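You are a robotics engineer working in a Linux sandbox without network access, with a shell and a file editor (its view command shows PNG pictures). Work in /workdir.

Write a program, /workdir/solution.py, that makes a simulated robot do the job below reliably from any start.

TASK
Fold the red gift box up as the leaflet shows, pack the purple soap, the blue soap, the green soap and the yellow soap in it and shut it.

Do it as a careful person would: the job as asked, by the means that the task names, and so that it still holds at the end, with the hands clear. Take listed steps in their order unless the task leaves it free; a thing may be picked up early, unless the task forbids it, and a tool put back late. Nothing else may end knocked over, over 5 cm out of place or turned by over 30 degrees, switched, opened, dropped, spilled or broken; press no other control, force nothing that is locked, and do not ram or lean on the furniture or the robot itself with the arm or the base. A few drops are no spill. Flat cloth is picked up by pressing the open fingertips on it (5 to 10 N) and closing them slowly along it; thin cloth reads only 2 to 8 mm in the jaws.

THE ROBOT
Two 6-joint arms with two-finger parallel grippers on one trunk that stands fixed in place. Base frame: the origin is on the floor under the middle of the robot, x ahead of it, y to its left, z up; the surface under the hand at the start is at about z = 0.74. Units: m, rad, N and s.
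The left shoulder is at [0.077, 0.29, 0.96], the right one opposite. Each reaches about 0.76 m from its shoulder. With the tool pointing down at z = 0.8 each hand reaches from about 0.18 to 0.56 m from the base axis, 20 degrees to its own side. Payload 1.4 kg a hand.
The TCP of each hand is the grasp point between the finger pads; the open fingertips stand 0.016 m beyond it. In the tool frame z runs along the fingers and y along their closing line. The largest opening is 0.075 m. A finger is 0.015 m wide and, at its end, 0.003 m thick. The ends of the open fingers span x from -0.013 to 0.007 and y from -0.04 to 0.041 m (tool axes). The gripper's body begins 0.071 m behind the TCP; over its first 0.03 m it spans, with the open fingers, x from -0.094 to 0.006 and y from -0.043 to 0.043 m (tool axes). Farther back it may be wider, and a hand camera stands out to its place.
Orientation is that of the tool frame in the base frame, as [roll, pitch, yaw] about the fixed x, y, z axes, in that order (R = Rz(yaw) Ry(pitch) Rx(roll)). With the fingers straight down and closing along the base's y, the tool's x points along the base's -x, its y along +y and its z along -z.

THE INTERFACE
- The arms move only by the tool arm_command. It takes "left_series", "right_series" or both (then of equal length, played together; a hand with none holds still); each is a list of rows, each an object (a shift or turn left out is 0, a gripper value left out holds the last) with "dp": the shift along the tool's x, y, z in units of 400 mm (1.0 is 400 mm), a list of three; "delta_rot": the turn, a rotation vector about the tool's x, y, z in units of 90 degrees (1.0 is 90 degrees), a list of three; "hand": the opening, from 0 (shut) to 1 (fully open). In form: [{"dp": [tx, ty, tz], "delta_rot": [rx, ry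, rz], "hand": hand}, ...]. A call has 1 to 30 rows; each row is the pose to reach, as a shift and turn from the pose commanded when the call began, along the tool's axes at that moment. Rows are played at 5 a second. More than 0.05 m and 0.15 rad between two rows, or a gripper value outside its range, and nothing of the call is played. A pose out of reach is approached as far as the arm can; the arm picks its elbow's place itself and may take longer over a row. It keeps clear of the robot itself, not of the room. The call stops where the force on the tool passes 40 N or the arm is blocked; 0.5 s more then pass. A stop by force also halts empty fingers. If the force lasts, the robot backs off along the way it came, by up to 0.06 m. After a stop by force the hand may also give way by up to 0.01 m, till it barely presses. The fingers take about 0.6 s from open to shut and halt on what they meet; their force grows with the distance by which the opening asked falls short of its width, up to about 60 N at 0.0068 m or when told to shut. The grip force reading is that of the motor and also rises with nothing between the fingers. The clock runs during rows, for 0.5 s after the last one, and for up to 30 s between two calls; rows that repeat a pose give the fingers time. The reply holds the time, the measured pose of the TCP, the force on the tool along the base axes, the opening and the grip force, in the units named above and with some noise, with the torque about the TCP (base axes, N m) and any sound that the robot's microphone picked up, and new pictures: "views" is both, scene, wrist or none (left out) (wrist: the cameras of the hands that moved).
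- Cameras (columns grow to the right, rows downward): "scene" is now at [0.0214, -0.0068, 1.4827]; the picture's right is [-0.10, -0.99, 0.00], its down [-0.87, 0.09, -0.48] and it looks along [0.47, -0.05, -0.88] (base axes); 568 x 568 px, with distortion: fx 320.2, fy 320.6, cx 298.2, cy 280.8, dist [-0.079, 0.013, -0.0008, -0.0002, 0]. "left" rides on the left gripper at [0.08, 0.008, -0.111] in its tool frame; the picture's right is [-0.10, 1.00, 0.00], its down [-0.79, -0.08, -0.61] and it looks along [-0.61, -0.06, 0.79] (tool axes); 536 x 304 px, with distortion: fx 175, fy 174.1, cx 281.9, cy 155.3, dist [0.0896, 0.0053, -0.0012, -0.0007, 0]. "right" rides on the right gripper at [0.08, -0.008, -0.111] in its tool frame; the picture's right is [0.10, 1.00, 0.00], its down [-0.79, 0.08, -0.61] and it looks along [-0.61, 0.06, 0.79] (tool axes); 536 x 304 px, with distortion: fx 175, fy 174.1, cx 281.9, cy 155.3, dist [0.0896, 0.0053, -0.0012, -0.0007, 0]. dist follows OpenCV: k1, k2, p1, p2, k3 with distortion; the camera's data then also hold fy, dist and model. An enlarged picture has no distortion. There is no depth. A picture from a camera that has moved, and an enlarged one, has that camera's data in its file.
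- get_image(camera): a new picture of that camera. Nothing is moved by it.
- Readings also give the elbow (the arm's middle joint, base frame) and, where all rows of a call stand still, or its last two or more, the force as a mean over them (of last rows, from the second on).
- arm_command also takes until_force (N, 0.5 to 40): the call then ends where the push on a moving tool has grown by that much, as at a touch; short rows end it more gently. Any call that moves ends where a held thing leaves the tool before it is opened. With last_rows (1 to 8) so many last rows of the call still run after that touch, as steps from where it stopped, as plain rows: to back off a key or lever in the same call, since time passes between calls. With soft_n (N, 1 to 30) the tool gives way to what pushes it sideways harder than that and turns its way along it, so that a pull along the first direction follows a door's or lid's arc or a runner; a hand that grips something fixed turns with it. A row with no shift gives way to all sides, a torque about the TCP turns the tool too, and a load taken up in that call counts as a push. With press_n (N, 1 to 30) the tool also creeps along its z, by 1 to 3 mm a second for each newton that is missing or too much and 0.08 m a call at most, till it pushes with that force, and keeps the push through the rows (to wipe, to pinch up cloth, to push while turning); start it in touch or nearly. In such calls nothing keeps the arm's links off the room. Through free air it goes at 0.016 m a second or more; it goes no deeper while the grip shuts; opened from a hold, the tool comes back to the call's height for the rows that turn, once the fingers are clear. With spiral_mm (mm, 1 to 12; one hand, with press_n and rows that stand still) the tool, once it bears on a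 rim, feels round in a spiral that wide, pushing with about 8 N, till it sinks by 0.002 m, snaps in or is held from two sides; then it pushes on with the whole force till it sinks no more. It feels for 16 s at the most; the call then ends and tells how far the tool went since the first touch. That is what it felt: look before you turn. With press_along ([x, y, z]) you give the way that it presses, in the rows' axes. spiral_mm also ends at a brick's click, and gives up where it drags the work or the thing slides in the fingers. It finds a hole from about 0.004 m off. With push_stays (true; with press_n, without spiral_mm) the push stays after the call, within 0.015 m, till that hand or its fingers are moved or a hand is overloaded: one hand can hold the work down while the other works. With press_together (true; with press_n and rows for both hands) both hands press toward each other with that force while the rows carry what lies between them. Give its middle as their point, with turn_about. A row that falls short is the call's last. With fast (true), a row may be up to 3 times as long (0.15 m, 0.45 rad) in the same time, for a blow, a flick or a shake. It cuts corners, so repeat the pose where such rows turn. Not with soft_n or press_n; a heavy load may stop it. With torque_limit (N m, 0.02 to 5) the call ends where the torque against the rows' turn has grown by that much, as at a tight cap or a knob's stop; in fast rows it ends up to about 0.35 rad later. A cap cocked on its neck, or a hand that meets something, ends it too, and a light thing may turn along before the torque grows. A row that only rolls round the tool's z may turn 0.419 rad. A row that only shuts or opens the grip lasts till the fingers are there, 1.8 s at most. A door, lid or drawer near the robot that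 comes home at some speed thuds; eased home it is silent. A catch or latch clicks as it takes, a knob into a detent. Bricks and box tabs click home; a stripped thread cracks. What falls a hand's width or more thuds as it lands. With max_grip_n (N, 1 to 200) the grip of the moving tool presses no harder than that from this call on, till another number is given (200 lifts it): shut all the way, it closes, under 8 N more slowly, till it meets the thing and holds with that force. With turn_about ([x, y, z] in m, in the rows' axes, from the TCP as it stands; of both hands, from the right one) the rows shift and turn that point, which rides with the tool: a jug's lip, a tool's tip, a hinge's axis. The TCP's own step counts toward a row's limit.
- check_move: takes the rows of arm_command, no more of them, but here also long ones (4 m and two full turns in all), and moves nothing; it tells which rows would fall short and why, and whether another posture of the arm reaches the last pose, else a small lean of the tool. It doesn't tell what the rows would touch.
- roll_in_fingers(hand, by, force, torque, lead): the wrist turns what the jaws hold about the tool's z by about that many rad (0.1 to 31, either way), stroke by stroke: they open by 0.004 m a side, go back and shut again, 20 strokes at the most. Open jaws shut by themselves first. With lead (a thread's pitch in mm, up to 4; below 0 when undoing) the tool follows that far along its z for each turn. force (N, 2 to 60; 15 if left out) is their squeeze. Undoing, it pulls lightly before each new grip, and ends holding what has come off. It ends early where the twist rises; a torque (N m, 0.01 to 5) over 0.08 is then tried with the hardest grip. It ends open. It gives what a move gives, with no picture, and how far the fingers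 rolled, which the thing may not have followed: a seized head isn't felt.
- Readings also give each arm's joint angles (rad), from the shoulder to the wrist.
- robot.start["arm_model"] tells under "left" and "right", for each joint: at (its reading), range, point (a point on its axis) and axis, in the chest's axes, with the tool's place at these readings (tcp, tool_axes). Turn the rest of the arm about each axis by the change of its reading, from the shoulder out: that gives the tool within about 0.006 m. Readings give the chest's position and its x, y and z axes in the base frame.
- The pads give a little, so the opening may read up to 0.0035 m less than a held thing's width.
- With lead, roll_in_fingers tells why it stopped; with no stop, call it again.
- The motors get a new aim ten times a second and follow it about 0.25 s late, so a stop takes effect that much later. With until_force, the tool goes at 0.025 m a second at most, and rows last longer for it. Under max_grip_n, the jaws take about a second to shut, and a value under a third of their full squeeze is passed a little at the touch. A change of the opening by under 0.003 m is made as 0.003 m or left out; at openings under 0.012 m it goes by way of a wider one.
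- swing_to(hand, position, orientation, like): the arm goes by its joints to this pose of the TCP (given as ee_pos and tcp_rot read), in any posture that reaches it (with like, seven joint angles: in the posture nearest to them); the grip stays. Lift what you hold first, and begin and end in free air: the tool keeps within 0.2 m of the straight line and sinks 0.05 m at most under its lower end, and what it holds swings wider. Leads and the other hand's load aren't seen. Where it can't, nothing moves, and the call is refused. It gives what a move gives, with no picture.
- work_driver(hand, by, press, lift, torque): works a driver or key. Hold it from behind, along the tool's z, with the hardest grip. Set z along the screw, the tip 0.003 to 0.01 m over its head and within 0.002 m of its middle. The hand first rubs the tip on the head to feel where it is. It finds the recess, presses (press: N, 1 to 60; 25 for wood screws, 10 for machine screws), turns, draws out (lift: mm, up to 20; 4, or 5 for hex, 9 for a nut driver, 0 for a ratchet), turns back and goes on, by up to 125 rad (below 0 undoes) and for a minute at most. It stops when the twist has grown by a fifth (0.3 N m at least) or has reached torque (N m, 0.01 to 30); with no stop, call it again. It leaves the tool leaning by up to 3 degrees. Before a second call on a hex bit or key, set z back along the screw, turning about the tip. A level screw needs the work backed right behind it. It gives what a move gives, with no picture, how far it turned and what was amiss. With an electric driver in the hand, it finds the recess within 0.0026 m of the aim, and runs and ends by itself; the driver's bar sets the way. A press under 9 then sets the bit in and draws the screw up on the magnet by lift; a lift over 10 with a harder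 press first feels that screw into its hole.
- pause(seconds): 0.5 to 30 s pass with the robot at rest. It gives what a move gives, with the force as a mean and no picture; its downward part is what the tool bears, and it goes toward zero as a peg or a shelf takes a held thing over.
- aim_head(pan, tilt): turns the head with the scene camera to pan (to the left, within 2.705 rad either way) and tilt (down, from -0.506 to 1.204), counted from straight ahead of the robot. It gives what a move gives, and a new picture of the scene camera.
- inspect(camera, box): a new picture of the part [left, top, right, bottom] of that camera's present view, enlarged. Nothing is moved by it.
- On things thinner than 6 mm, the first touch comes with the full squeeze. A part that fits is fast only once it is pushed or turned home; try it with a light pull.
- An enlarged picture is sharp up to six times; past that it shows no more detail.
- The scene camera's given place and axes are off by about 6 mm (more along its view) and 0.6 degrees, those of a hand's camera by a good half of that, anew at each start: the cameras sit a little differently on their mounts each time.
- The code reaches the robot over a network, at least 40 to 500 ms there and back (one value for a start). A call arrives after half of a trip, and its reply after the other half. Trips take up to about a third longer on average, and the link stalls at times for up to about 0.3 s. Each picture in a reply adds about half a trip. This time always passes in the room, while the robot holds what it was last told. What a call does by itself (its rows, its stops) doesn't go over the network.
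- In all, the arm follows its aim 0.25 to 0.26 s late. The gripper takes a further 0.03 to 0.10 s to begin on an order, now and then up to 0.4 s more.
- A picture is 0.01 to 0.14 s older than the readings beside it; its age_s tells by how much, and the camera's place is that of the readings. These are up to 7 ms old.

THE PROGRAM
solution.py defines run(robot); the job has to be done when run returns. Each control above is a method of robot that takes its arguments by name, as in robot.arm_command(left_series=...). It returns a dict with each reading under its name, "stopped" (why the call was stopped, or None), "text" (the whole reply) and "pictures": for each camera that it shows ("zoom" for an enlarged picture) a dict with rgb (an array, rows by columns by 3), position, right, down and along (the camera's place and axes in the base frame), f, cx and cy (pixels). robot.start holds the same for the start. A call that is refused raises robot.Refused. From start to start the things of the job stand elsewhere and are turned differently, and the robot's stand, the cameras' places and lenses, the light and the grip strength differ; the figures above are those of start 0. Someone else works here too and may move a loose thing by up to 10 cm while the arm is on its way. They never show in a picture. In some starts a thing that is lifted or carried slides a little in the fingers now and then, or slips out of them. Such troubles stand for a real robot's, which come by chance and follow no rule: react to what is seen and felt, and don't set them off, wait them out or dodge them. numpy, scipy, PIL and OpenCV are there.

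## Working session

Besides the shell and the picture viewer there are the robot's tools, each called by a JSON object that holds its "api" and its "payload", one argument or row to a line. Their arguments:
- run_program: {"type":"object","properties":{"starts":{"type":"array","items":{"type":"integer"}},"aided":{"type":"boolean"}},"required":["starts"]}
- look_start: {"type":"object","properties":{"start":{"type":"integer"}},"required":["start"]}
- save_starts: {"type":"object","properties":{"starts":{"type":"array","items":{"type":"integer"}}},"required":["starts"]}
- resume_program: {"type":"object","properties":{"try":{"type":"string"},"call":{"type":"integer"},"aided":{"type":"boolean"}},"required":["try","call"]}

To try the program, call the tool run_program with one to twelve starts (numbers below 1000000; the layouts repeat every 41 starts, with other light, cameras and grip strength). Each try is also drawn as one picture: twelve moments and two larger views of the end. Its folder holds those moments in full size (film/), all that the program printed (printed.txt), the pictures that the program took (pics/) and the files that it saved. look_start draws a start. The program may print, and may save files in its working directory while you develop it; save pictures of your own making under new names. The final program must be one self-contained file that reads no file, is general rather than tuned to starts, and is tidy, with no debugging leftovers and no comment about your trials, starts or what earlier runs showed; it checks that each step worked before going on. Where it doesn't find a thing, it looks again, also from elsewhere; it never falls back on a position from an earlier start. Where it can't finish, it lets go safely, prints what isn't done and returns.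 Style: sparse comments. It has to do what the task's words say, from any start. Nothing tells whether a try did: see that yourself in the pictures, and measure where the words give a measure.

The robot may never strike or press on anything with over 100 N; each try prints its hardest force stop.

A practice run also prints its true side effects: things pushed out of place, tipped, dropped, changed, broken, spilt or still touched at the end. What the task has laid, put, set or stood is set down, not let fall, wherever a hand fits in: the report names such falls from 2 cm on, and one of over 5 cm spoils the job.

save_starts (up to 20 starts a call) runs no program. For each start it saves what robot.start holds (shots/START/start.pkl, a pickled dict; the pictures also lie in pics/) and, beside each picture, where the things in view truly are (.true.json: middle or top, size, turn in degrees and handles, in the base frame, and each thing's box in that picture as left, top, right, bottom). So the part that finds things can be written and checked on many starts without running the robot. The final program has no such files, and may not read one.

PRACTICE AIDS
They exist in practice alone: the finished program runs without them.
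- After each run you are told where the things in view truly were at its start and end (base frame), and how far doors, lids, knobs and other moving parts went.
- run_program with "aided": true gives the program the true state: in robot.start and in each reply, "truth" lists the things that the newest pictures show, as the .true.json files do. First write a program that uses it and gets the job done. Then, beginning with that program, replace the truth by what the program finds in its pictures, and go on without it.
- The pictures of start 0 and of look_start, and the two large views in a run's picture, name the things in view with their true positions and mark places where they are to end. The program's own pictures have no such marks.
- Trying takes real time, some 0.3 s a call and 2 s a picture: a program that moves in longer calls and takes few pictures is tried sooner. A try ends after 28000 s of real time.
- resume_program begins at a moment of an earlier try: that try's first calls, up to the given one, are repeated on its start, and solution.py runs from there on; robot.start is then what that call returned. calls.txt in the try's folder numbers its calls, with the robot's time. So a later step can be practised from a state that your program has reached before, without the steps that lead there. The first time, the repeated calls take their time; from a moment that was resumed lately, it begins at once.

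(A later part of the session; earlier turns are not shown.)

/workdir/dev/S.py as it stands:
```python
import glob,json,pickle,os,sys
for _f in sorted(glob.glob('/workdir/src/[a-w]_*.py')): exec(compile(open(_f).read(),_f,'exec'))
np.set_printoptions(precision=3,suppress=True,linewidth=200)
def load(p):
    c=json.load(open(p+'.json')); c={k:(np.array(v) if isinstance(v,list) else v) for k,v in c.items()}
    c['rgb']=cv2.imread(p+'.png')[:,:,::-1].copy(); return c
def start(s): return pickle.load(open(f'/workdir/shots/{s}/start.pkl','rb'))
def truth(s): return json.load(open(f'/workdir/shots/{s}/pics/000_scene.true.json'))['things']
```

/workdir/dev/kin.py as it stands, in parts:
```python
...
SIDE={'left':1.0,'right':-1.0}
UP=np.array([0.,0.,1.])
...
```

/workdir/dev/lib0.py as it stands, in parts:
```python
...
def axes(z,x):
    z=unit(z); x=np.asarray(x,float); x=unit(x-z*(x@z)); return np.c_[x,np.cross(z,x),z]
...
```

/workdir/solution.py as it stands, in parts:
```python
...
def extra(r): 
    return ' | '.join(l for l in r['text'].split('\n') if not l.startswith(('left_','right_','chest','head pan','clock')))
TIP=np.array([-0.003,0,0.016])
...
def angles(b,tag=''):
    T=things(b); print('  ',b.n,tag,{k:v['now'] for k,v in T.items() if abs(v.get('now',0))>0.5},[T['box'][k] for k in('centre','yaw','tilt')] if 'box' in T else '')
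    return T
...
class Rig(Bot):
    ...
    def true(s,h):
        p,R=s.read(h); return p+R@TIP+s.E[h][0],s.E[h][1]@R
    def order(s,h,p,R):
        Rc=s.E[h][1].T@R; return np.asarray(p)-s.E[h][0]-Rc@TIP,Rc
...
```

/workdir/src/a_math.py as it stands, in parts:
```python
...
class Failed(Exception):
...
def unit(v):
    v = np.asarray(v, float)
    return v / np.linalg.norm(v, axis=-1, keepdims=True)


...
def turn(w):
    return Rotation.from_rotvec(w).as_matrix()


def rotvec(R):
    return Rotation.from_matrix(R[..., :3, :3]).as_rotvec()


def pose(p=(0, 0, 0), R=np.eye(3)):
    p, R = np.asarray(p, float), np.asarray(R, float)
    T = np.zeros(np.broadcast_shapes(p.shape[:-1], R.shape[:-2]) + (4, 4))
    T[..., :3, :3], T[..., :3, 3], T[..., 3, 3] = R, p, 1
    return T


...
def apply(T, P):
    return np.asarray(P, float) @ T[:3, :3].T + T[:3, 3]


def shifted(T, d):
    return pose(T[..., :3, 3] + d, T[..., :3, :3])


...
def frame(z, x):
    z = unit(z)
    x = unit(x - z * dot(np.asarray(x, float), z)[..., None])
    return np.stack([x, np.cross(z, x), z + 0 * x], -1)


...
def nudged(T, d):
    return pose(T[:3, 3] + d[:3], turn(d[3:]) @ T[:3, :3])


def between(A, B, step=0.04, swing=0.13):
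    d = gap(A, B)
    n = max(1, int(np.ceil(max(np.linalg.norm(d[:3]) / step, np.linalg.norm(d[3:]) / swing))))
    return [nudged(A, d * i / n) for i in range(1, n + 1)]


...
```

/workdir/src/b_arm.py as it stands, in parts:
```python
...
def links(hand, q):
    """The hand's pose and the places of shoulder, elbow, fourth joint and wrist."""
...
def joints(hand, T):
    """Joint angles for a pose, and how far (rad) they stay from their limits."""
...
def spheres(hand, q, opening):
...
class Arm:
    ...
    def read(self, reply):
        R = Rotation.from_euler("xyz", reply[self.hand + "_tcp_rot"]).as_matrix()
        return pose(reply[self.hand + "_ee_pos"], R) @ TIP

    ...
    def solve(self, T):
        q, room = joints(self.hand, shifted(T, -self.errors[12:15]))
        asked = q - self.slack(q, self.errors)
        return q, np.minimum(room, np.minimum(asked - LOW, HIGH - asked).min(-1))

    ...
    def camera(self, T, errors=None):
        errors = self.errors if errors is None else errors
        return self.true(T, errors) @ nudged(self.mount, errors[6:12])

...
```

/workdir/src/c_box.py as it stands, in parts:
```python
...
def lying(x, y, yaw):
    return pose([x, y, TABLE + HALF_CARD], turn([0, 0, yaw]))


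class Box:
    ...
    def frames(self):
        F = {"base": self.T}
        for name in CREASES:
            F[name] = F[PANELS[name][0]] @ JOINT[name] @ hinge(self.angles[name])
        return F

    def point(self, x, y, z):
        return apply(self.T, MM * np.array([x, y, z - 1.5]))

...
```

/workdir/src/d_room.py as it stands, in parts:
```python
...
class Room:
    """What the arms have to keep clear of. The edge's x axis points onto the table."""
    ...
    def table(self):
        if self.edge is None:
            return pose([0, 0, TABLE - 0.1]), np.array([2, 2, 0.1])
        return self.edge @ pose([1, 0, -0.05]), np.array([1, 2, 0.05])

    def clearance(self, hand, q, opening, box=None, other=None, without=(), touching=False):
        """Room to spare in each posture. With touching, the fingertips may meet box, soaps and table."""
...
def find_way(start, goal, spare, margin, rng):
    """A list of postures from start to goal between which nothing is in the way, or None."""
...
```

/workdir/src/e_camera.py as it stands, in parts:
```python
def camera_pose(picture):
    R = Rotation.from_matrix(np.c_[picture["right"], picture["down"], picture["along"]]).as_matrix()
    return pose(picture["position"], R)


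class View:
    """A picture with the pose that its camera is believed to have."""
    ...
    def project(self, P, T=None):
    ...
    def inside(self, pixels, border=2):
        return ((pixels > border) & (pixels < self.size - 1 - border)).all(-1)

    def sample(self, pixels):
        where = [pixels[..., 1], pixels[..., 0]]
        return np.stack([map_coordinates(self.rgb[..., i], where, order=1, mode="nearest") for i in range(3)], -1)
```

```bash
cd /workdir/src && cat > f_see.py <<'E'
def tints(rgb):
    return np.log(rgb[..., 0] / rgb[..., 1]), np.log(rgb[..., 1] / rgb[..., 2])


def is_red(rgb):
    warm, yellow = tints(rgb)
    return (warm > 0.5) & (yellow > -0.2) & (yellow < 0.4)


def is_wood(rgb):
    warm, yellow = tints(rgb)
    return (np.abs(warm - 0.15) < 0.11) & (np.abs(yellow - 0.25) < 0.12) & (rgb[..., 1] > 35)


def rim_points(step=0.005):
    """Points along the panels' outlines with their outward directions, in each panel's own axes."""
    panel, points, outward = [], [], []
    for i, name in enumerate(PANELS):
        for a, b in zip(OUTLINE[name], np.roll(OUTLINE[name], -1, 0)):
            n = int(np.linalg.norm(b - a) / step)
            for t in (np.arange(n) + 0.5) / n if n > 1 else ():
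                panel.append(i)
                points.append(a + (b - a) * t)
                outward.append(np.cross(unit(b - a), UP))
    return np.array(panel), np.array(points), np.array(outward)


RIM_PANEL, RIM_POINTS, RIM_OUT = rim_points()


def first_hit(F, eye, P):
    """Which panel each ray from the eye through P meets first (-1: none), and at what part of the way."""
    hit, part = np.full(len(P), -1), np.full(len(P), 9.0)
    for i, name in enumerate(PANELS):
        R, origin = F[i, :3, :3], F[i, :3, 3]
        e, d = (eye - origin) @ R, (P - eye) @ R
        middle, half = EXTENT[name][0][:3, 3], EXTENT[name][1]
        d = np.where(np.abs(d) < 1e-9, 1e-9, d)
        a, b = (middle - half - e) / d, (middle + half - e) / d
        t, end = np.minimum(a, b).max(1), np.maximum(a, b).min(1)
        met = (t < end) & (t > 0) & (t < part)
        if name[:4] in ("wing", "flap", "inne") or "ear" in name:
            for k in np.flatnonzero(met):
                at = (e + d[k] * (t[k] + end[k]) / 2)[:2] / MM
                met[k] = cv2.pointPolygonTest(np.float32(OUTLINE[name][:, :2] / MM), at, True) > -0.5
        hit[met], part[met] = i, t[met]
    return hit, part


def hidden(eye, P, balls):
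    """Whether the robot is in the way from the eye to each point."""
    ray = P - eye
    length = np.linalg.norm(ray, axis=1)
    ray = ray / length[:, None]
    out = np.zeros(len(P), bool)
    if balls is not None:
        centres = balls[:, :3] - eye
        along = np.clip(ray @ centres.T, 0.03, length[:, None])
        miss = dot(centres, centres) - 2 * along * (ray @ centres.T) + along ** 2
        out = (miss < (balls[:, 3] + 0.005) ** 2).any(1)
    if eye[2] > 1.3:
        out |= (eye + ray * ((0.85 - eye[2]) / ray[:, 2:]))[:, 0] < 0.168
    return out


def stacked(box):
    return np.array(list(box.frames().values()))


def placed(F, panel, local):
    return (F[panel, :3, :3] @ local[..., None])[..., 0] + F[panel, :3, 3]


def contour(view, T, box, balls):
    """The edges that the camera should see: panel, point, pixel, outward normal and what lies beyond."""
    F, eye = stacked(box), T[:3, 3]
    R = F[RIM_PANEL, :3, :3]
    toward = ((eye - placed(F, RIM_PANEL, RIM_POINTS))[:, None] @ R)[:, 0]
    face = np.sign(toward[:, 2:]) * np.where(dot(toward, RIM_OUT) > 0, -1, 1)[:, None]
    local = RIM_POINTS + face * UP * HALF_CARD
    P = placed(F, RIM_PANEL, local)
    along, out = (R @ np.cross(UP, RIM_OUT)[..., None])[..., 0], (R @ RIM_OUT[..., None])[..., 0]
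    aside = unit(np.cross(along, P - eye))
    aside *= np.sign(dot(aside, out + R[..., 2] * face))[:, None]
    pixel = view.project(P, T)
    tangent = view.project(P + MM * along, T) - pixel
    normal = unit(tangent[:, ::-1] * [1, -1] + 1e-9)
    normal *= np.sign(dot(view.project(P + MM * aside, T) - pixel, normal))[:, None]
    keep = view.inside(pixel, 5) & ((P - eye) @ T[:3, 2] > 0.03) & (np.abs(dot(along, unit(P - eye))) < 0.95)
    keep[keep] = ~hidden(eye, P[keep], balls)
    panel, local, P, aside, pixel, normal = (v[keep] for v in (RIM_PANEL, local, P, aside, pixel, normal))
    own, part = first_hit(F, eye, P - 1.2 * MM * aside)
    beyond = first_hit(F, eye, P + 3.5 * MM * aside)[0]
    keep = (own == panel) & ((beyond < 0) | (np.abs(dot(F[beyond, :3, 2], F[panel, :3, 2])) < 0.9))
    return tuple(v[keep] for v in (panel, local, pixel, normal, beyond))


def match_edges(view, T, box, balls, reach):
    """For each expected edge point the nearby edge in the picture, with a weight."""
    panel, local, pixel, normal, beyond = contour(view, T, box, balls)
    s = np.arange(-reach - 3, reach + 3.1, 0.5)
    rgb = view.sample(pixel[:, None] + s[None, :, None] * normal[:, None])
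    warm, shade, s = tints(rgb)[0], np.log(rgb[..., 0]), s[6:-6]
    inner, outer = np.s_[:, 3:-9], np.s_[:, 9:-3]
    outline = (warm[inner] - warm[outer]) * (is_red(rgb[:, 1:-11]) & ~is_red(rgb[:, 11:-1]))
    fold = np.abs(shade[inner] - shade[outer]) * (is_red(rgb[inner]) & is_red(rgb[outer]))
    strength = np.where((beyond < 0)[:, None], outline / 0.2, fold / 0.07)
    j, i = np.argmax(strength * np.exp(-0.5 * (s / reach) ** 2), 1), np.arange(len(panel))
    window = rgb[i[:, None], j[:, None] + np.arange(1, 12)]
    level = np.where((beyond < 0)[:, None], window[..., 1] - 0.4 * window[..., 0], window[..., 0])
    step = level[:, -1:] - level[:, :1]
    share = np.clip((level - level[:, :1]) / np.where(np.abs(step) < 1, 1, step), -0.2, 1.2).mean(1)
    found = pixel + (s[j] + (0.5 - share) * 5.5)[:, None] * normal
    good = (strength[i, j] > 1) & view.inside(found, 3) & ((beyond >= 0) | (window[:, -1, 1] > window[:, 0, 1]))
    weight = np.where(beyond < 0, 1.0, 0.4)
    return (panel[good], local[good], found[good], normal[good], weight[good]), len(panel)


def fit(views, model, spread, balls, reaches, x=None):
    """Fits model(x), which gives a box and a pose for each view, to the edges in the views.
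    Returns x, its uncertainty and the counts of matched and of expected edge points."""
    x = np.zeros(len(spread)) if x is None else x
    for reach in reaches:
        box, poses = model(x)
        matches = [match_edges(view, T, box, balls, reach) for view, T in zip(views, poses)]

        def misfit(x):
            box, poses = model(x)
            F = stacked(box)
            return np.concatenate([
                dot(view.project(placed(F, panel, local), T) - found, normal) * weight
                for view, T, ((panel, local, found, normal, weight), _) in zip(views, poses, matches)])

        for _ in range(3):
            r = misfit(x)
            J = np.array([misfit(x + 0.01 * d) - r for d in np.diag(spread)]).T / 0.01
            w = 0.3 / (1 + (r / max(reach / 5, 0.6)) ** 2)
            H = J.T @ (J * w[:, None]) + np.eye(len(x))
            x = x - np.linalg.solve(H, J.T @ (r * w) + x / spread) * spread
    return x, np.sqrt(np.diag(np.linalg.inv(H))) * spread, int((np.abs(r) < 1).sum()), sum(n for _, n in matches)


def fit_camera(view, box, balls, loose=1.0):
    """The camera's true pose, found from the box in its picture."""
    spread = loose * np.r_[[0.01] * 3, [0.06] * 3]
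    tries = [(0, 0)] if loose < 0.5 else [(0, 0), (0.06, 0), (-0.06, 0), (0, 0.06), (0, -0.06)]

    def model(x):
        return box, [nudged(view.T, x)]

    fits = [fit([view], model, spread, balls, (12, 8, 5, 3, 2), np.r_[0, 0, 0, view.T[:3, :2] @ t]) for t in tries]
    x, doubt, matched, expected = max(fits, key=lambda f: f[2])
    return nudged(view.T, x), doubt, matched, expected


GRID = 0.0025
PLAN = np.stack(np.meshgrid(np.arange(-0.1, 1.0, GRID), np.arange(-0.8, 0.8, GRID), [TABLE], indexing="ij"), -1)[:, :, 0]


def from_above(view, balls):
    """The table's plane as seen from straight above, and where it is in sight."""
    pixels = view.project(PLAN)
    seen = view.inside(pixels) & ((PLAN - view.T[:3, 3]) @ view.T[:3, 2] > 0.3)
    seen[seen] = ~hidden(view.T[:3, 3], PLAN[seen], balls)
    return view.sample(pixels), seen


def find_edge(view, balls):
    """The table's edge on the robot's side, as a pose whose x axis points onto the table."""
    rgb, seen = from_above(view, balls)
    wood = cv2.medianBlur(np.uint8(is_wood(rgb) & seen), 5).astype(bool)
    warm, yellow = tints(rgb)
    floor = seen & (np.abs(warm) < 0.2) & (yellow < 0.1)
    border = wood & cv2.dilate(np.uint8(floor), np.ones((5, 5))).astype(bool)
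    border &= ~cv2.erode(np.uint8(wood), np.ones((3, 3))).astype(bool)
    rim, top = PLAN[border][:, :2], PLAN[wood][::20, :2]
    if len(rim) < 40:
        return None
    best = (0, 0, 0)
    for angle in np.arange(-80, 80, 0.5) * DEG:
        inward = [np.cos(angle), np.sin(angle)]
        depths = rim @ inward
        first = np.percentile(top @ inward, 1)
        for depth in first + np.arange(-0.02, 0.01, 0.002):
            best = max(best, ((np.abs(depths - depth) < 0.003).sum() * (0.03 < depth < 0.55), angle, depth))
    count, angle, depth = best
    if count < 30:
        return None
    inward = np.array([np.cos(angle), np.sin(angle)])
    line = rim[np.abs(rim @ inward - depth) < 0.004]
    normal = np.linalg.svd(line - line.mean(0))[2][1]
    normal *= np.sign(normal @ inward)
    depth = line.mean(0) @ normal
    return pose(np.r_[normal * depth * 1.02, TABLE], frame(UP, np.r_[normal, 0]))


E
cd /workdir; cat > dev/t8.py <<'E'
from S import *
import time
def balls(st):
    return np.concatenate([np.c_[spheres(h,joints(h,Arm(h,st).read(st))[0],0.075),RADII] for h in SIDE])
ims=[]
for s in range(43):
    st=start(s); c=st['pictures']['scene']; v=View(c,camera_pose(c)); T=truth(s); b=[t for t in T if t['name']=='red gift box'][0]
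    B=Box(lying(*b['centre'][:2],b['yaw']*DEG)); Bl=balls(st); t0=time.time()
    Tc,doubt,m,n=fit_camera(v,B,Bl,0.4); d=gap(v.T,Tc); t1=time.time()
    E=find_edge(v,Bl)
    l=[t for t in T if 'leaflet' in t['name']]
    print(s,m,n,(d[:3]*1000).round(0),(d[3:]/DEG).round(1),E is not None and (round(np.linalg.norm(E[:2,3]),3),round(np.arctan2(E[1,0],E[0,0])/DEG,1),apply(inv(E),b['centre'])[:2],l and apply(inv(E),l[0]['centre'])[:2]),round(t1-t0,2),round(time.time()-t1,2))
E
python dev/t8.py | sed 's/np.float64//g;s/array//g'
```

```text
0 196 203 [-1.  0. -0.] [-0.4 -0.1  0.4] ((0.252), (-0.0), ([ 0.149, -0.169]), []) 0.05 0.56
1 183 196 [-2.  1.  3.] [-0.3  0.1 -0.2] ((0.157), (-45.1), ([0.173, 0.167]), ([0.426, 0.093])) 0.05 0.29
2 146 169 [ 2. -0. -5.] [ 0.1  0.7 -0.4] ((0.219), (-2.6), ([ 0.146, -0.009]), []) 0.04 0.26
3 157 165 [-1.  0.  1.] [-1.1  0.4  0.1] ((0.149), (-45.3), ([0.193, 0.151]), []) 0.05 0.28
4 136 141 [-2.  0.  2.] [-0.4  0.7 -0.2] ((0.108), (-45.5), ([0.124, 0.132]), []) 0.05 0.28
5 187 194 [-1.  1. -1.] [0.4 0.5 0.5] ((0.264), (-45.4), ([0.113, 0.122]), []) 0.05 0.36
6 173 186 [ 2. -2. -4.] [ 0.7 -0.1 -0.8] ((0.254), (0.6), ([ 0.119, -0.197]), []) 0.05 0.27
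7 140 147 [-0.  0.  2.] [-1.  -0.4  0.8] ((0.095), (-45.5), ([0.208, 0.096]), ([0.441, 0.09 ])) 0.04 0.27
8 158 167 [-1.  0.  1.] [-0.9  0.1 -0.2] ((0.197), (-45.2), ([0.183, 0.082]), []) 0.05 0.27
9 146 152 [ 2. -1. -2.] [-0.9 -0.5  0.2] ((0.191), (-45.0), ([0.179, 0.072]), []) 0.04 0.27
10 155 160 [-2.  2.  2.] [0.6 0.6 0.2] ((0.17), (-45.3), ([0.126, 0.13 ]), ([0.417, 0.147])) 0.04 0.26
11 166 178 [ 2. -1. -3.] [-0.2  0.1 -0.3] ((0.202), (-44.7), ([0.136, 0.096]), ([0.436, 0.037])) 0.05 0.27
12 183 189 [ 1.  1. -4.] [-0.9  0.1 -0.1] ((0.208), (-0.1), ([0.143, 0.118]), []) 0.05 0.43
13 150 156 [-1. -0. -0.] [-0.2 -0.1 -0.3] ((0.154), (-44.5), ([0.138, 0.065]), ([0.438, 0.018])) 0.05 0.31
14 147 153 [-2.  1.  2.] [-0.4  0.3  0. ] ((0.206), (-45.2), ([0.123, 0.037]), ([ 0.429, -0.022])) 0.05 0.27
15 188 196 [-1.  1.  1.] [-0.5  0.1  0.3] ((0.203), (-45.1), ([0.178, 0.186]), []) 0.05 0.28
16 134 142 [-2.  3.  5.] [-0.7  0.4  0.3] ((0.208), (-45.4), ([0.152, 0.057]), ([0.428, 0.029])) 0.04 0.28
17 151 174 [-1.  1.  0.] [ 0.2 -0.9 -0.4] ((0.337), (0.4), ([ 0.167, -0.213]), []) 0.05 0.25
18 166 171 [-3.  2.  5.] [-0.5  0.   0.6] ((0.201), (-45.9), ([0.12 , 0.105]), []) 0.05 0.25
19 195 203 [-4.  2.  4.] [0.  0.4 0.2] ((0.262), (-0.2), ([ 0.12 , -0.194]), []) 0.05 0.28
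20 145 168 [ 3. -1. -4.] [-0.2 -0.6 -0.3] ((0.194), (-45.0), ([0.169, 0.145]), []) 0.04 0.26
21 189 198 [-2.  1.  1.] [-0.7 -0.3 -0.5] ((0.251), (0.8), ([ 0.149, -0.208]), []) 0.05 0.27
22 163 176 [ 2. -2. -3.] [-0.8  0.1  0. ] ((0.148), (-45.1), ([0.183, 0.112]), ([0.438, 0.026])) 0.05 0.25
23 189 198 [-4.  1.  6.] [ 0.2 -0.1 -0.2] ((0.111), (-44.6), ([0.193, 0.256]), ([0.432, 0.199])) 0.05 0.25
24 148 157 [ 0. -0. -0.] [-0.6  0.1  0.1] ((0.2), (-45.4), ([0.184, 0.033]), ([ 0.437, -0.018])) 0.05 0.53
25 184 202 [-2.  1.  1.] [-0.1  0.2  0.7] ((0.109), (-45.9), ([0.163, 0.22 ]), []) 0.05 0.27
26 213 224 [-1.  0. -1.] [ 0.  -0.2  0. ] ((0.203), (-0.4), ([0.141, 0.17 ]), []) 0.06 0.21
27 158 164 [-3.  1.  5.] [-0.7  0.4 -0.3] ((0.107), (-44.7), ([0.15 , 0.177]), ([0.435, 0.095])) 0.05 0.23
28 145 154 [0. 0. 0.] [-0.1 -0.4  0.4] ((0.15), (-45.8), ([0.149, 0.15 ]), []) 0.04 0.24
29 150 158 [-1. -1. -1.] [0.  0.7 0.2] ((0.313), (0.0), ([ 0.116, -0.264]), []) 0.04 0.25
30 157 164 [ 1. -1. -2.] [-0.2 -0.2 -0.2] ((0.1), (-45.2), ([0.157, 0.101]), ([0.436, 0.034])) 0.05 0.49
31 199 209 [-3.  2.  5.] [-0.1 -0.3 -0.7] ((0.203), (-44.7), ([0.154, 0.173]), ([0.433, 0.122])) 0.05 0.25
32 171 182 [-3.  2.  4.] [-1.  -0.3  0.5] ((0.245), (-45.6), ([0.151, 0.069]), ([0.44 , 0.033])) 0.05 0.24
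33 220 229 [ 2. -0. -1.] [-0.7 -0.5 -0.5] ((0.141), (-45.3), ([0.194, 0.199]), ([0.448, 0.152])) 0.05 0.25
34 210 214 [-2.  2.  2.] [-0.4 -0.6  0.3] ((0.247), (-45.3), ([0.157, 0.191]), []) 0.06 0.25
35 131 141 [-2.  2.  4.] [-0.2 -0.3  0.3] ((0.154), (-45.4), ([0.182, 0.147]), []) 0.04 0.25
36 155 161 [-3.  2.  5.] [-0.2  0.3  0.2] ((0.16), (-45.2), ([0.14 , 0.142]), []) 0.04 0.47
37 159 166 [-2.  1.  2.] [ 0.  -0.2 -0.3] ((0.156), (-45.1), ([0.16 , 0.071]), ([0.429, 0.027])) 0.04 0.25
38 132 142 [-2.  1.  3.] [ 0.2 -0.  -0.1] ((0.11), (-45.2), ([0.173, 0.097]), ([0.426, 0.077])) 0.04 0.26
39 252 264 [-4. -1.  4.] [ 0.1 -1.1  0. ] False 0.06 0.23
40 153 157 [ 1. -0.  0.] [ 0.1 -0.8 -0.5] ((0.197), (-44.6), ([0.152, 0.059]), ([0.438, 0.021])) 0.04 0.27
41 207 216 [-2.  2.  2.] [0.  0.3 0.5] ((0.258), (-0.3), ([ 0.144, -0.167]), []) 0.05 0.25
42 179 193 [-3.  2.  3.] [ 0.3 -0.3 -0.1] ((0.159), (-45.1), ([0.171, 0.167]), ([0.425, 0.093])) 0.05 0.31
```

```bash
cd /workdir
cd src && cat > g_rig.py <<'E'
STIFFNESS = np.array([300, 300, 300, 40, 20, 20.0])


def jacobian(hand, q):
    T = links(hand, q + np.r_[np.zeros((1, 6)), 1e-5 * np.eye(6)])[0]
    return np.array([gap(T[0], t) for t in T[1:]]).T / 1e-5


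class Rig:
    """Moves the hands to true poses and keeps them clear of the room."""

    def __init__(self, robot):
        self.robot, self.reply = robot, robot.start
        self.arm = {hand: Arm(hand, robot.start) for hand in SIDE}
        self.asked = {hand: self.arm[hand].read(robot.start) for hand in SIDE}
        self.opening = {hand: robot.start[hand + "_opening"] for hand in SIDE}
        self.room, self.box = Room(), None
        self.rng = np.random.default_rng(0)

    def call(self, name, **arguments):
        reply = getattr(self.robot, name)(**arguments)
        if "left_ee_pos" in reply:
            self.reply = reply
        return reply

    def where(self, hand):
        return self.arm[hand].true(self.arm[hand].read(self.reply))

    def aim(self, hand):
        return self.arm[hand].true(self.asked[hand])

    def posture(self, hand):
        return self.arm[hand].solve(self.where(hand))[0]

    def width(self, hand):
        return self.reply[hand + "_opening"]

    def body(self, hand):
        return spheres(hand, self.posture(hand), self.width(hand))

    def balls(self):
        return np.concatenate([np.c_[self.body(hand), RADII] for hand in SIDE])

    def loaded(self, hand, T, force, torque=(0, 0, 0)):
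        """The pose to ask for so that the soft arm, standing at T, exerts this force and torque."""
        q = self.arm[hand].solve(T)[0]
        J = jacobian(hand, q)
        return nudged(T, J @ (J.T @ np.r_[force, torque] / STIFFNESS))

    def rows(self, hand, steps):
        start, out = self.asked[hand] @ inv(TIP), []
        for T, opening in steps:
            step = inv(start) @ T @ inv(TIP)
            out.append({"dp": (step[:3, 3] / 0.4).tolist(), "delta_rot": (rotvec(step) / (np.pi / 2)).tolist(),
                        "hand": float(np.clip(opening / JAWS, 0, 1))})
        return out

    def play(self, paths, **options):
        """Plays lists of poses, or of (pose, opening), for one hand or both. Tells whether all went through."""
        steps = {hand: [(self.asked[hand], self.opening[hand])] for hand in paths}
        for row in zip(*paths.values()):
            goals = {hand: item if isinstance(item, tuple) else (item, steps[hand][-1][1])
                     for hand, item in zip(paths, row)}
            ways = {hand: gap(steps[hand][-1][0], self.arm[hand].order(T)) for hand, (T, _) in goals.items()}
            n = int(max(max(np.linalg.norm(d[:3]) / 0.046, np.linalg.norm(d[3:]) / 0.145) for d in ways.values())) + 1
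            for hand, d in ways.items():
                steps[hand] += [(nudged(steps[hand][-1][0], d * (i + 1) / n), goals[hand][1]) for i in range(n)]
        for first in range(1, max(map(len, steps.values())), 30):
            part = {hand: steps[hand][first:first + 30] for hand in paths}
            reply = self.call("arm_command", **{h + "_series": self.rows(h, part[h]) for h in paths}, **options)
            cut = reply["stopped"] or "out of reach" in reply["text"]
            for hand in paths:
                self.asked[hand], self.opening[hand] = part[hand][-1]
                if cut:
                    self.asked[hand] = self.arm[hand].read(reply)
            if cut:
                return False
        return True

    def move(self, hand, T, opening=None, step=0.04, rest=0, **options):
        opening = self.opening[hand] if opening is None else opening
        path = between(self.aim(hand), T, step, min(step * 5, 0.14)) + [T] * rest
        return self.play({hand: [(T, opening) for T in path]}, **options)

    def merit(self, hand, poses, opening, box=None, other="there", without=(), touching=False):
        """Millimetres of room to spare for each pose; near a joint's limit it counts as less."""
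        q, room = self.arm[hand].solve(poses)
        merit = room * 80
        able = merit > 0
        other = self.body(OTHER[hand]) if isinstance(other, str) else other
        spare = self.room.clearance(hand, q[able], opening, box or self.box, other, without, touching)
        merit[able] = np.minimum(merit[able], spare / MM)
        return merit

    def travel(self, hand, T, opening=None, **options):
        opening = self.opening[hand] if opening is None else opening
        arm, other = self.arm[hand], self.body(OTHER[hand])
        widest = max(opening, self.width(hand))
        start, goal = arm.solve(self.aim(hand))[0], arm.solve(T)[0]
        for margin in (0.02, 0.008, 0.0):
            way = find_way(start, goal, lambda q: self.room.clearance(hand, q, widest, self.box, other), margin, self.rng)
            if way:
                break
        else:
            raise Failed(f"there is no clear way for the {hand} hand")
        path = []
        for a, b in zip(way, way[1:]):
            poses = arm.at(np.linspace(a, b, 80))
            last = poses[0]
            for this, following in zip(poses, poses[1:]):
                d = gap(last, following)
                if np.linalg.norm(d[:3]) > 0.045 or np.linalg.norm(d[3:]) > 0.14:
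                    path.append(this)
                    last = this
            path.append(poses[-1])
        return self.play({hand: [(T, opening) for T in path]}, **options)

    def look(self, camera):
        picture = self.call("get_image", camera=camera)["pictures"][camera]
        return picture


E
cd /workdir; cat > dev/x0.py <<'E'
import pickle,base64,json
np.set_printoptions(precision=3,suppress=True,linewidth=200)
NAMES={'right side':'side+','left side':'side-','right front ear':'front ear+','left front ear':'front ear-','right back ear':'back ear+','left back ear':'back ear-','front wall':'front','wall top':'rim','inner wall':'inner','back wall':'back','lid':'lid','right lid wing':'wing+','left lid wing':'wing-','lid flap':'flap'}
class Dev(Rig):
    def __init__(s,robot):
        super().__init__(robot); s.n=0; s.log=[]; s.truth={}; s.base=None
        if STATE:
            d=pickle.loads(base64.b64decode(STATE)); s.n=d['n']; s.asked=d['asked']; s.opening=d['opening']; s.extra=d['extra']
            for h in SIDE: s.arm[h].__dict__.update(d['arm'][h])
            s.room.__dict__.update(d['room']); s.box=Box(*d['box']); s.base=d['base']
        else: s.extra={}
    def mark(s,name):
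        pickle.dump(dict(n=s.n,asked=s.asked,opening=s.opening,extra=s.extra,arm={h:s.arm[h].__dict__ for h in SIDE},room=s.room.__dict__,box=(s.box.T,s.box.angles),base=s.base),open(f'{name}.pkl','wb')); print('MARK',name,s.n); s.save()
    def save(s): pickle.dump(s.log,open('log.pkl','wb'))
    def call(s,name,**k):
        r=super().call(name,**k); s.n+=1
        more=[l for l in r['text'].split('\n') if not l.startswith(('left_','right_','chest','head pan','clock')) and 'joints allow' not in l]
        if more and name=='arm_command': print('  !',s.n,' | '.join(more)[:200])
        s.log.append({'n':s.n,'name':name,**{a:b for a,b in r.items() if a not in('pictures','text')}})
        return r
    def play(s,paths,**k):
        ok=super().play(paths,**k); s.log[-1]['asked']=dict(s.asked); s.log[-1]['where']={h:s.where(h) for h in SIDE}; return ok
    def see(s,quiet=False,cam='scene',pose_too=True):
        r=s.call('get_image',camera=cam); T={t['name'][13:] or 'box':t for t in r['truth'] if t['name'].startswith('red')}
        s.pic=r['pictures'][cam]; s.truth=T
        for k,v in T.items():
            if k in NAMES: s.box.angles[NAMES[k]]=v['now']
        if 'box' in T and T['box']['tilt']<1 and pose_too:
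            c=T['box']['centre']; B=lying(c[0],c[1],T['box']['yaw']*DEG); d=gap(s.box.T,B)
            if np.abs(d[:2]).max()>0.0012 or abs(d[5])>0.8*DEG or abs(d[2])>0.001 or np.abs(d[3:5]).max()>0.01: s.box.T=B
        if not quiet: print('   ',s.n,{NAMES[k]:v['now'] for k,v in T.items() if k in NAMES and abs(v['now'])>0.7},[T['box'][k] for k in('centre','yaw','tilt')] if 'box' in T else '')
        return T
    def sh(s,h,tag=''):
        B=s.box.T; W=inv(B)@s.where(h); e=gap(s.aim(h),s.where(h)); R=B[:3,:3].T
        print(s.n,tag,h[0],(W[:3,3]*1000+[0,0,1.5]).round(1),'e',(R@e[:3]*1000).round(0),(R@e[3:]/DEG).round(0),'F',(R@s.reply[h+'_force']).round(0),'o',round(s.width(h)*1000,1))
    def zoom(s,cam,p,half):
        c=s.call('get_image',camera=cam)['pictures'][cam]; v=View(c,camera_pose(c),np.ones(3)); u=v.project(p); W,H=v.size; hh=half*H/W
        x=np.clip(u[0],half,W-half); y=np.clip(u[1],hh,H-hh)
        return s.call('inspect',camera=cam,box=[int(x-half),int(y-hh),int(x+half),int(y+hh)])['pictures']['zoom']
    def park(s,h):
        P=np.array([[x,SIDE[h]*y,z] for x in(0.15,0.2,0.25,0.3) for y in(0.3,0.38,0.46) for z in(0.95,1.0,1.05)])
        T=pose(P,frame(-UP,-unit((P-[0.06,0.3*SIDE[h],0])*[1,1,0]))); m=np.minimum(s.merit(h,T,JAWS),25)+30*np.abs(P[:,1]); s.travel(h,T[np.argmax(m)])
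    def calibrate(s,h,n):
        arm=s.arm[h]; N=1500; rng=s.rng
        p=np.array([s.box.point(*x) for x in rng.uniform([-100,-170,50],[130,200,150],(N,3))]); a=rng.uniform(0,6.3,N); t=rng.uniform(0,0.9,N); y=rng.uniform(0,6.3,N)
        T=pose(p,frame(np.c_[np.sin(t)*np.cos(a),np.sin(t)*np.sin(a),-np.cos(t)],np.c_[np.cos(y),np.sin(y),0*y])); T=T[s.merit(h,T,JAWS)>18]
        pic=s.look(h); v=View(pic,None); rim=placed(stacked(s.box),RIM_PANEL,RIM_POINTS); keep=[]
        for X in T:
            u=v.project(rim,X@arm.mount); keep.append((v.inside(u)&~((u[:,1]>130)&(abs(u[:,0]-280)<140))).mean())
        T=T[np.array(keep)>0.4]; Q=arm.solve(T)[0]; ch=[int(np.argmin(np.abs(Q-s.posture(h)).max(1)))]
        while len(ch)<n: ch.append(int(np.argmax(np.min([np.linalg.norm((Q-Q[i])*[2,2,1,1,1,0.6],axis=1) for i in ch],0))))
        while ch:
            i=min(ch,key=lambda i:np.abs(Q[i]-s.posture(h)).max()); ch.remove(i); s.travel(h,T[i],JAWS); s.learn(h)
        print(h,(arm.errors[:6]/DEG).round(1),(arm.errors[6:9]*1000).round(1),(arm.errors[12:]*1000).round(1))
    def learn(s,h,keep=True):
        arm=s.arm[h]; pic=s.look(h); rd=arm.read(s.reply); v=View(pic,arm.camera(rd),s.extra['white'][h])
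        C,doubt,m,n=fit_camera(v,s.box,s.balls(),1.0 if len(arm.views)<2 else 0.4); d=gap(v.T@inv(arm.mount),C@inv(arm.mount))
        print('  ',h[0],m,n,(s.box.T[:3,:3].T@d[:3]*1000).round(1),(s.box.T[:3,:3].T@d[3:]/DEG).round(1))
        if keep and m>0.7*n and m>50: arm.learn(rd,C)
        return d
    def begin(s,n=7):
        st=s.robot.start; c=st['pictures']['scene']; v=View(c,camera_pose(c)); s.box=Box(np.eye(4)); s.extra['white']={h:View(st['pictures'][h],None).white for h in SIDE}; s.extra['white']['scene']=v.white
        b=[t for t in st['truth'] if t['name']=='red gift box'][0]; s.box.T=lying(*b['centre'][:2],b['yaw']*DEG)
        v.T=fit_camera(v,s.box,s.balls(),0.4)[0]; s.room.edge=find_edge(v,s.balls())
        s.room.leaflet=[(s.room.edge@pose([0.343,0,0],turn([0,34*DEG,0]))@pose([0.1,0,0.165]),np.array([0.1,0.6,0.165]))]
        for i,t in enumerate(t for t in st['truth'] if t['name']=='soap'): s.room.soaps[i]=pose(t['centre'],turn([0,0,t['yaw']*DEG]))
        for h in SIDE: s.park(h)
        for h in SIDE: s.calibrate(h,n); s.park(h)
def tool(p,z,x): return pose(p,frame(np.asarray(z,float),np.asarray(x,float)))
E
cat > mk.sh <<'E'
#!/bin/bash
# mk.sh NAME [state.pkl]
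cd /workdir; { cat src/[a-w]_*.py; if [ -n "$2" ]; then echo "STATE='$(base64 -w0 $2)'"; else echo "STATE=None"; fi; cat dev/x0.py; [ -f dev/x1.py ] && cat dev/x1.py; cat dev/$1.py; } > solution.py; python -m py_compile solution.py
E
chmod +x mk.sh; cat > dev/p1.py <<'E'
def run(robot):
    b=Dev(robot); b.begin(); b.mark('cal'); B=b.box; X,Y=B.way(1,0,0),B.way(0,1,0); h='right'
    for z,x in((-UP,Y),(-UP-0.6*Y,X)):
        T=max((tool(B.point(0,20,3),z,k*x) for k in(1,-1)),key=lambda T:b.merit(h,shifted(T,[[0,0,0.03]]),0)[0])
        b.travel(h,shifted(T,0.04*UP),0); b.move(h,shifted(T,0.006*UP),rest=1); b.sh(h); b.learn(h,False)
        for F in((0,0,-5),(0,0,-12),(0,0,-22),(5,0,-22),(-5,0,-22),(0,5,-22),(0,-5,-22),(0,0,-22),(0,0,-10)):
            b.move(h,b.loaded(h,T,B.T[:3,:3]@F),step=0.005,rest=2); b.sh(h,F)
            if F[2]==-22: b.learn(h,False)
        b.move(h,shifted(T,0.04*UP)); b.see()
    T=tool(B.point(0,20,3),-UP,Y) ; T=max((tool(B.point(0,20,3),-UP,k*X) for k in(1,-1)),key=lambda T:b.merit(h,shifted(T,[[0,0,0.03]]),0)[0])
    b.travel(h,shifted(T,0.04*UP),JAWS); b.move(h,T,step=0.01)
    for d in([0,0,0,0,0,0],[0,0,0,0,0,0.15],[0,0,0,0,0,0.3],[0,0,0,0,0,0],np.r_[0.02*X,0,0,0],np.r_[0.04*X,0,0,0]):
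        b.move(h,b.loaded(h,nudged(T,np.array(d)),(0,0,-10)),step=0.01,rest=1); b.sh(h,d); b.see(pose_too=False)
    b.save()
E
./mk.sh p1
```

```text
(no output)
```

{"api": "run_program", "payload": {
  "starts": [34],
  "aided": true
}}

```text
start 34: the program ran to its end; ended at 131 s after 88 calls; force stops 0; side effects: gift box is still touched; picture: runs/020_start34/film.png
truly, at the start (base frame, m): red gift box middle [0.42, -0.153, 0.741], turned 137.0 degrees; soap middle [0.598, 0.009, 0.75], turned 35.0 degrees; red gift box inside top [0.419, -0.155, 0.743], turned 137.0 degrees; soap middle [0.588, 0.118, 0.75], turned 23.0 degrees; soap middle [0.694, -0.038, 0.75], turned -5.0 degrees; soap middle [0.75, 0.084, 0.75], turned -105.0 degrees; red gift box back wall middle [0.344, -0.234, 0.741], turned to -0.0 degrees (shut 90.0, open 0.0); red gift box right back ear middle [0.26, -0.155, 0.741], turned to 0.0 degrees (shut 90.0, open 0.0); red gift box right side middle [0.335, -0.074, 0.741], turned to 0.0 degrees (shut 90.0, open 0.0); red gift box left back ear middle [0.429, -0.313, 0.741], turned to 0.0 degrees (shut 90.0, open 0.0); red gift box lid middle [0.272, -0.311, 0.741], turned to 0.0 degrees (shut 90.0, open 0.0); red gift box left side middle [0.504, -0.232, 0.741], turned to 0.0 degrees (shut 90.0, open 0.0); red gift box right lid wing middle [0.193, -0.242, 0.741], turned to 0.0 degrees (shut 90.0, open 0.0); red gift box front wall middle [0.495, -0.072, 0.741], turned to -0.0 degrees (shut 90.0, open 0.0); red gift box right front ear middle [0.412, 0.008, 0.741], turned to -0.0 degrees (shut 90.0, open 0.0); red gift box wall top middle [0.514, -0.052, 0.741], turned to -0.0 degrees (shut 90.0,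 open 0.0)
truly, at the end (base frame, m): red gift box middle [0.408, -0.136, 0.741], turned 137.0 degrees; soap middle [0.598, 0.009, 0.75], turned 35.0 degrees; red gift box inside top [0.407, -0.137, 0.743], turned 137.0 degrees; soap middle [0.588, 0.118, 0.75], turned 23.0 degrees; soap middle [0.694, -0.038, 0.75], turned -5.0 degrees; soap middle [0.75, 0.084, 0.75], turned -105.0 degrees; red gift box back wall middle [0.333, -0.217, 0.741], turned to 0.1 degrees (shut 90.0, open 0.0); red gift box right side middle [0.323, -0.057, 0.742], turned to 0.3 degrees (shut 90.0, open 0.0); red gift box left side middle [0.493, -0.215, 0.742], turned to 0.2 degrees (shut 90.0, open 0.0); red gift box front wall middle [0.483, -0.055, 0.742], turned to 0.2 degrees (shut 90.0, open 0.0); red gift box right back ear middle [0.248, -0.138, 0.742], turned to 0.1 degrees (shut 90.0, open 0.0); red gift box left back ear middle [0.418, -0.295, 0.742], turned to 0.2 degrees (shut 90.0, open 0.0); red gift box wall top middle [0.502, -0.035, 0.742], turned to 0.0 degrees (shut 90.0, open 0.0); red gift box right front ear middle [0.4, 0.025, 0.742], turned to 0.0 degrees (shut 90.0, open 0.0); red gift box left front ear middle [0.569, -0.132, 0.742], turned to 0.0 degrees (shut 90.0, open 0.0); red gift box inner wall middle [0.52, -0.015, 0.742], turned to 0.0 degrees (shut 90.0, open 0.0)
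truly, parts that move: red gift box back wall turns from 90 (shut) to 0 (open) degrees: -0 at the start, -0 to 0.1 on the way, 0.1 at the end; red gift box right back ear turns from 90 (shut) to 0 (open) degrees: 0 at the start, 0 to 0.1 on the way, 0.1 at the end; red gift box right side turns from 90 (shut) to 0 (open) degrees: 0 at the start, 0 to 0.3 on the way, 0.3 at the end; red gift box left back ear turns from 90 (shut) to 0 (open) degrees: 0 at the start, 0 to 0.2 on the way, 0.2 at the end; red gift box lid turns from 90 (shut) to 0 (open) degrees: 0 at the start, -0.1 to 0 on the way, -0 at the end; red gift box left side turns from 90 (shut) to 0 (open) degrees: 0 at the start, 0 to 0.2 on the way, 0.2 at the end; red gift box right lid wing turns from 90 (shut) to 0 (open) degrees: 0 at the start, 0 to 0 on the way, 0 at the end; red gift box front wall turns from 90 (shut) to 0 (open) degrees: -0 at the start, -0 to 0.2 on the way, 0.2 at the end
r [ 2.2 20.3  0.4] e [-3.  8.  9.] [ 2.  1. -0.] F [ 1.  1. 17.] o 0.0
   r 51 52 [-2.2 -0.1  1.6] [-0.   0.7  0.4]
50 (0, 0, -22) r [ 2.1 21.7 -0.1] e [-3. -2.  9.] [-0.  1. -0.] F [-1. -3. 21.] o 0.0
   r 50 52 [-1.8 -0.8  2.2] [-0.2  0.7  0.5]
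52 (0, 0, -10) r [ 1.2 20.9  1.5] e [-1. -1.  4.] [-0.  0. -0.] F [-0. -3.  9.] o 0.0
    54 {} [[0.42, -0.153, 0.741], 137.0, 0]
56  r [-0.5 19.6  9.4] e [-1. -0.  0.] [-0.  0.  0.] F [0. 1. 1.] o 0.0
   r 69 77 [-0.9 -2.4 -0.6] [-0.3  0.3  0.3]
58 (0, 0, -5) r [ 1.  22.   2.2] e [ 1. -3.  4.] [-1. -0.  0.] F [-0.  2.  6.] o 0.0
59 (0, 0, -12) r [ 1.  22.3  1. ] e [  1. -11.  10.] [-3. -1.  0.] F [ 0.  4. 14.] o 0.0
60 (0, 0, -22) r [ 1.7 23.1 -0.5] e [  2. -21.  19.] [-6. -2.  1.] F [-1.  8. 26.] o 0.0
   r 67 73 [-1.6 -1.3  4.2] [-0.7  0.1 -0.3]
62 (5, 0, -22) r [ 4.1 21.6 -0.7] e [ -8. -24.  19.] [-7.  0. -0.] F [-4.  9. 24.] o 0.0
   r 64 73 [-3.2 -0.4  4.6] [-0.6  0.5 -0.6]
64 (-5, 0, -22) r [ 1.3 21.  -0.5] e [ 13. -22.  19.] [-7. -5.  2.] F [ 3.  7. 23.] o 0.0
   r 62 72 [-0.8  0.2  4.1] [-0.5  0.1 -0.3]
66 (0, 5, -22) r [ 3.1 22.1 -1.2] e [  1. -30.  24.] [-9. -2.  1.] F [-0.  7. 27.] o 0.0
   r 65 74 [-2.2 -1.   5.1] [-0.8  0.4 -0.5]
68 (0, -5, -22) r [ 2.  20.5  0.5] e [  3. -15.  15.] [-5. -3.  1.] F [-0.  6. 15.] o 0.0
   r 62 72 [-1.3  0.6  3.4] [-0.4  0.2 -0.4]
70 (0, 0, -22) r [ 2.3 21.2 -0.4] e [  2. -23.  19.] [-7. -2.  1.] F [ 0.  5. 21.] o 0.0
   r 66 73 [-1.5 -0.2  4.3] [-0.5  0.2 -0.4]
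72 (0, 0, -10) r [ 1.5 19.9  1.6] e [  1. -11.   9.] [-3. -1.  0.] F [-0.  2.  6.] o 0.0
    74 {} [[0.421, -0.151, 0.741], 137.0, 0]
77 [0, 0, 0, 0, 0, 0] r [-0.5 21.9  1.2] e [ 0. -3.  4.] [-1. -0.  0.] F [-2. -1.  8.] o 74.9
    78 {} [[0.421, -0.151, 0.741], 137.0, 0]
79 [0, 0, 0, 0, 0, 0.15] r [-2.9 20.6  1.2] e [-2. -4.  4.] [-1.  0. -1.] F [-1.  0.  8.] o 74.9
    80 {} [[0.421, -0.151, 0.741], 137.0, 0]
81 [0, 0, 0, 0, 0, 0.3] r [-6.3 18.4  1.6] e [-6. -5.  4.] [-1.  1. -1.] F [-2.  2. 10.] o 74.9
    82 {} [[0.421, -0.151, 0.741], 137.0, 0]
83 [0, 0, 0, 0, 0, 0] r [ 0.1 21.7  1.2] e [ 1. -3.  4.] [-1. -1.  0.] F [-1.  0.  7.] o 74.9
    84 {} [[0.421, -0.151, 0.741], 137.0, 0]
85 [-0.015  0.014  0.     0.     0.     0.   ] r [11.3 19.9  1.9] e [-8. -5.  5.] [-1.  1.  0.] F [-5.  0. 10.] o 74.9
    86 {} [[0.417, -0.146, 0.741], 137.0, 0]
87 [-0.029  0.027  0.     0.     0.     0.   ] r [26.9 19.2  1.8] e [-12.  -6.   4.] [-1.  2.  0.] F [-7. -2. 14.] o 74.9
    88 {} [[0.408, -0.136, 0.741], 137.0, 0]
```

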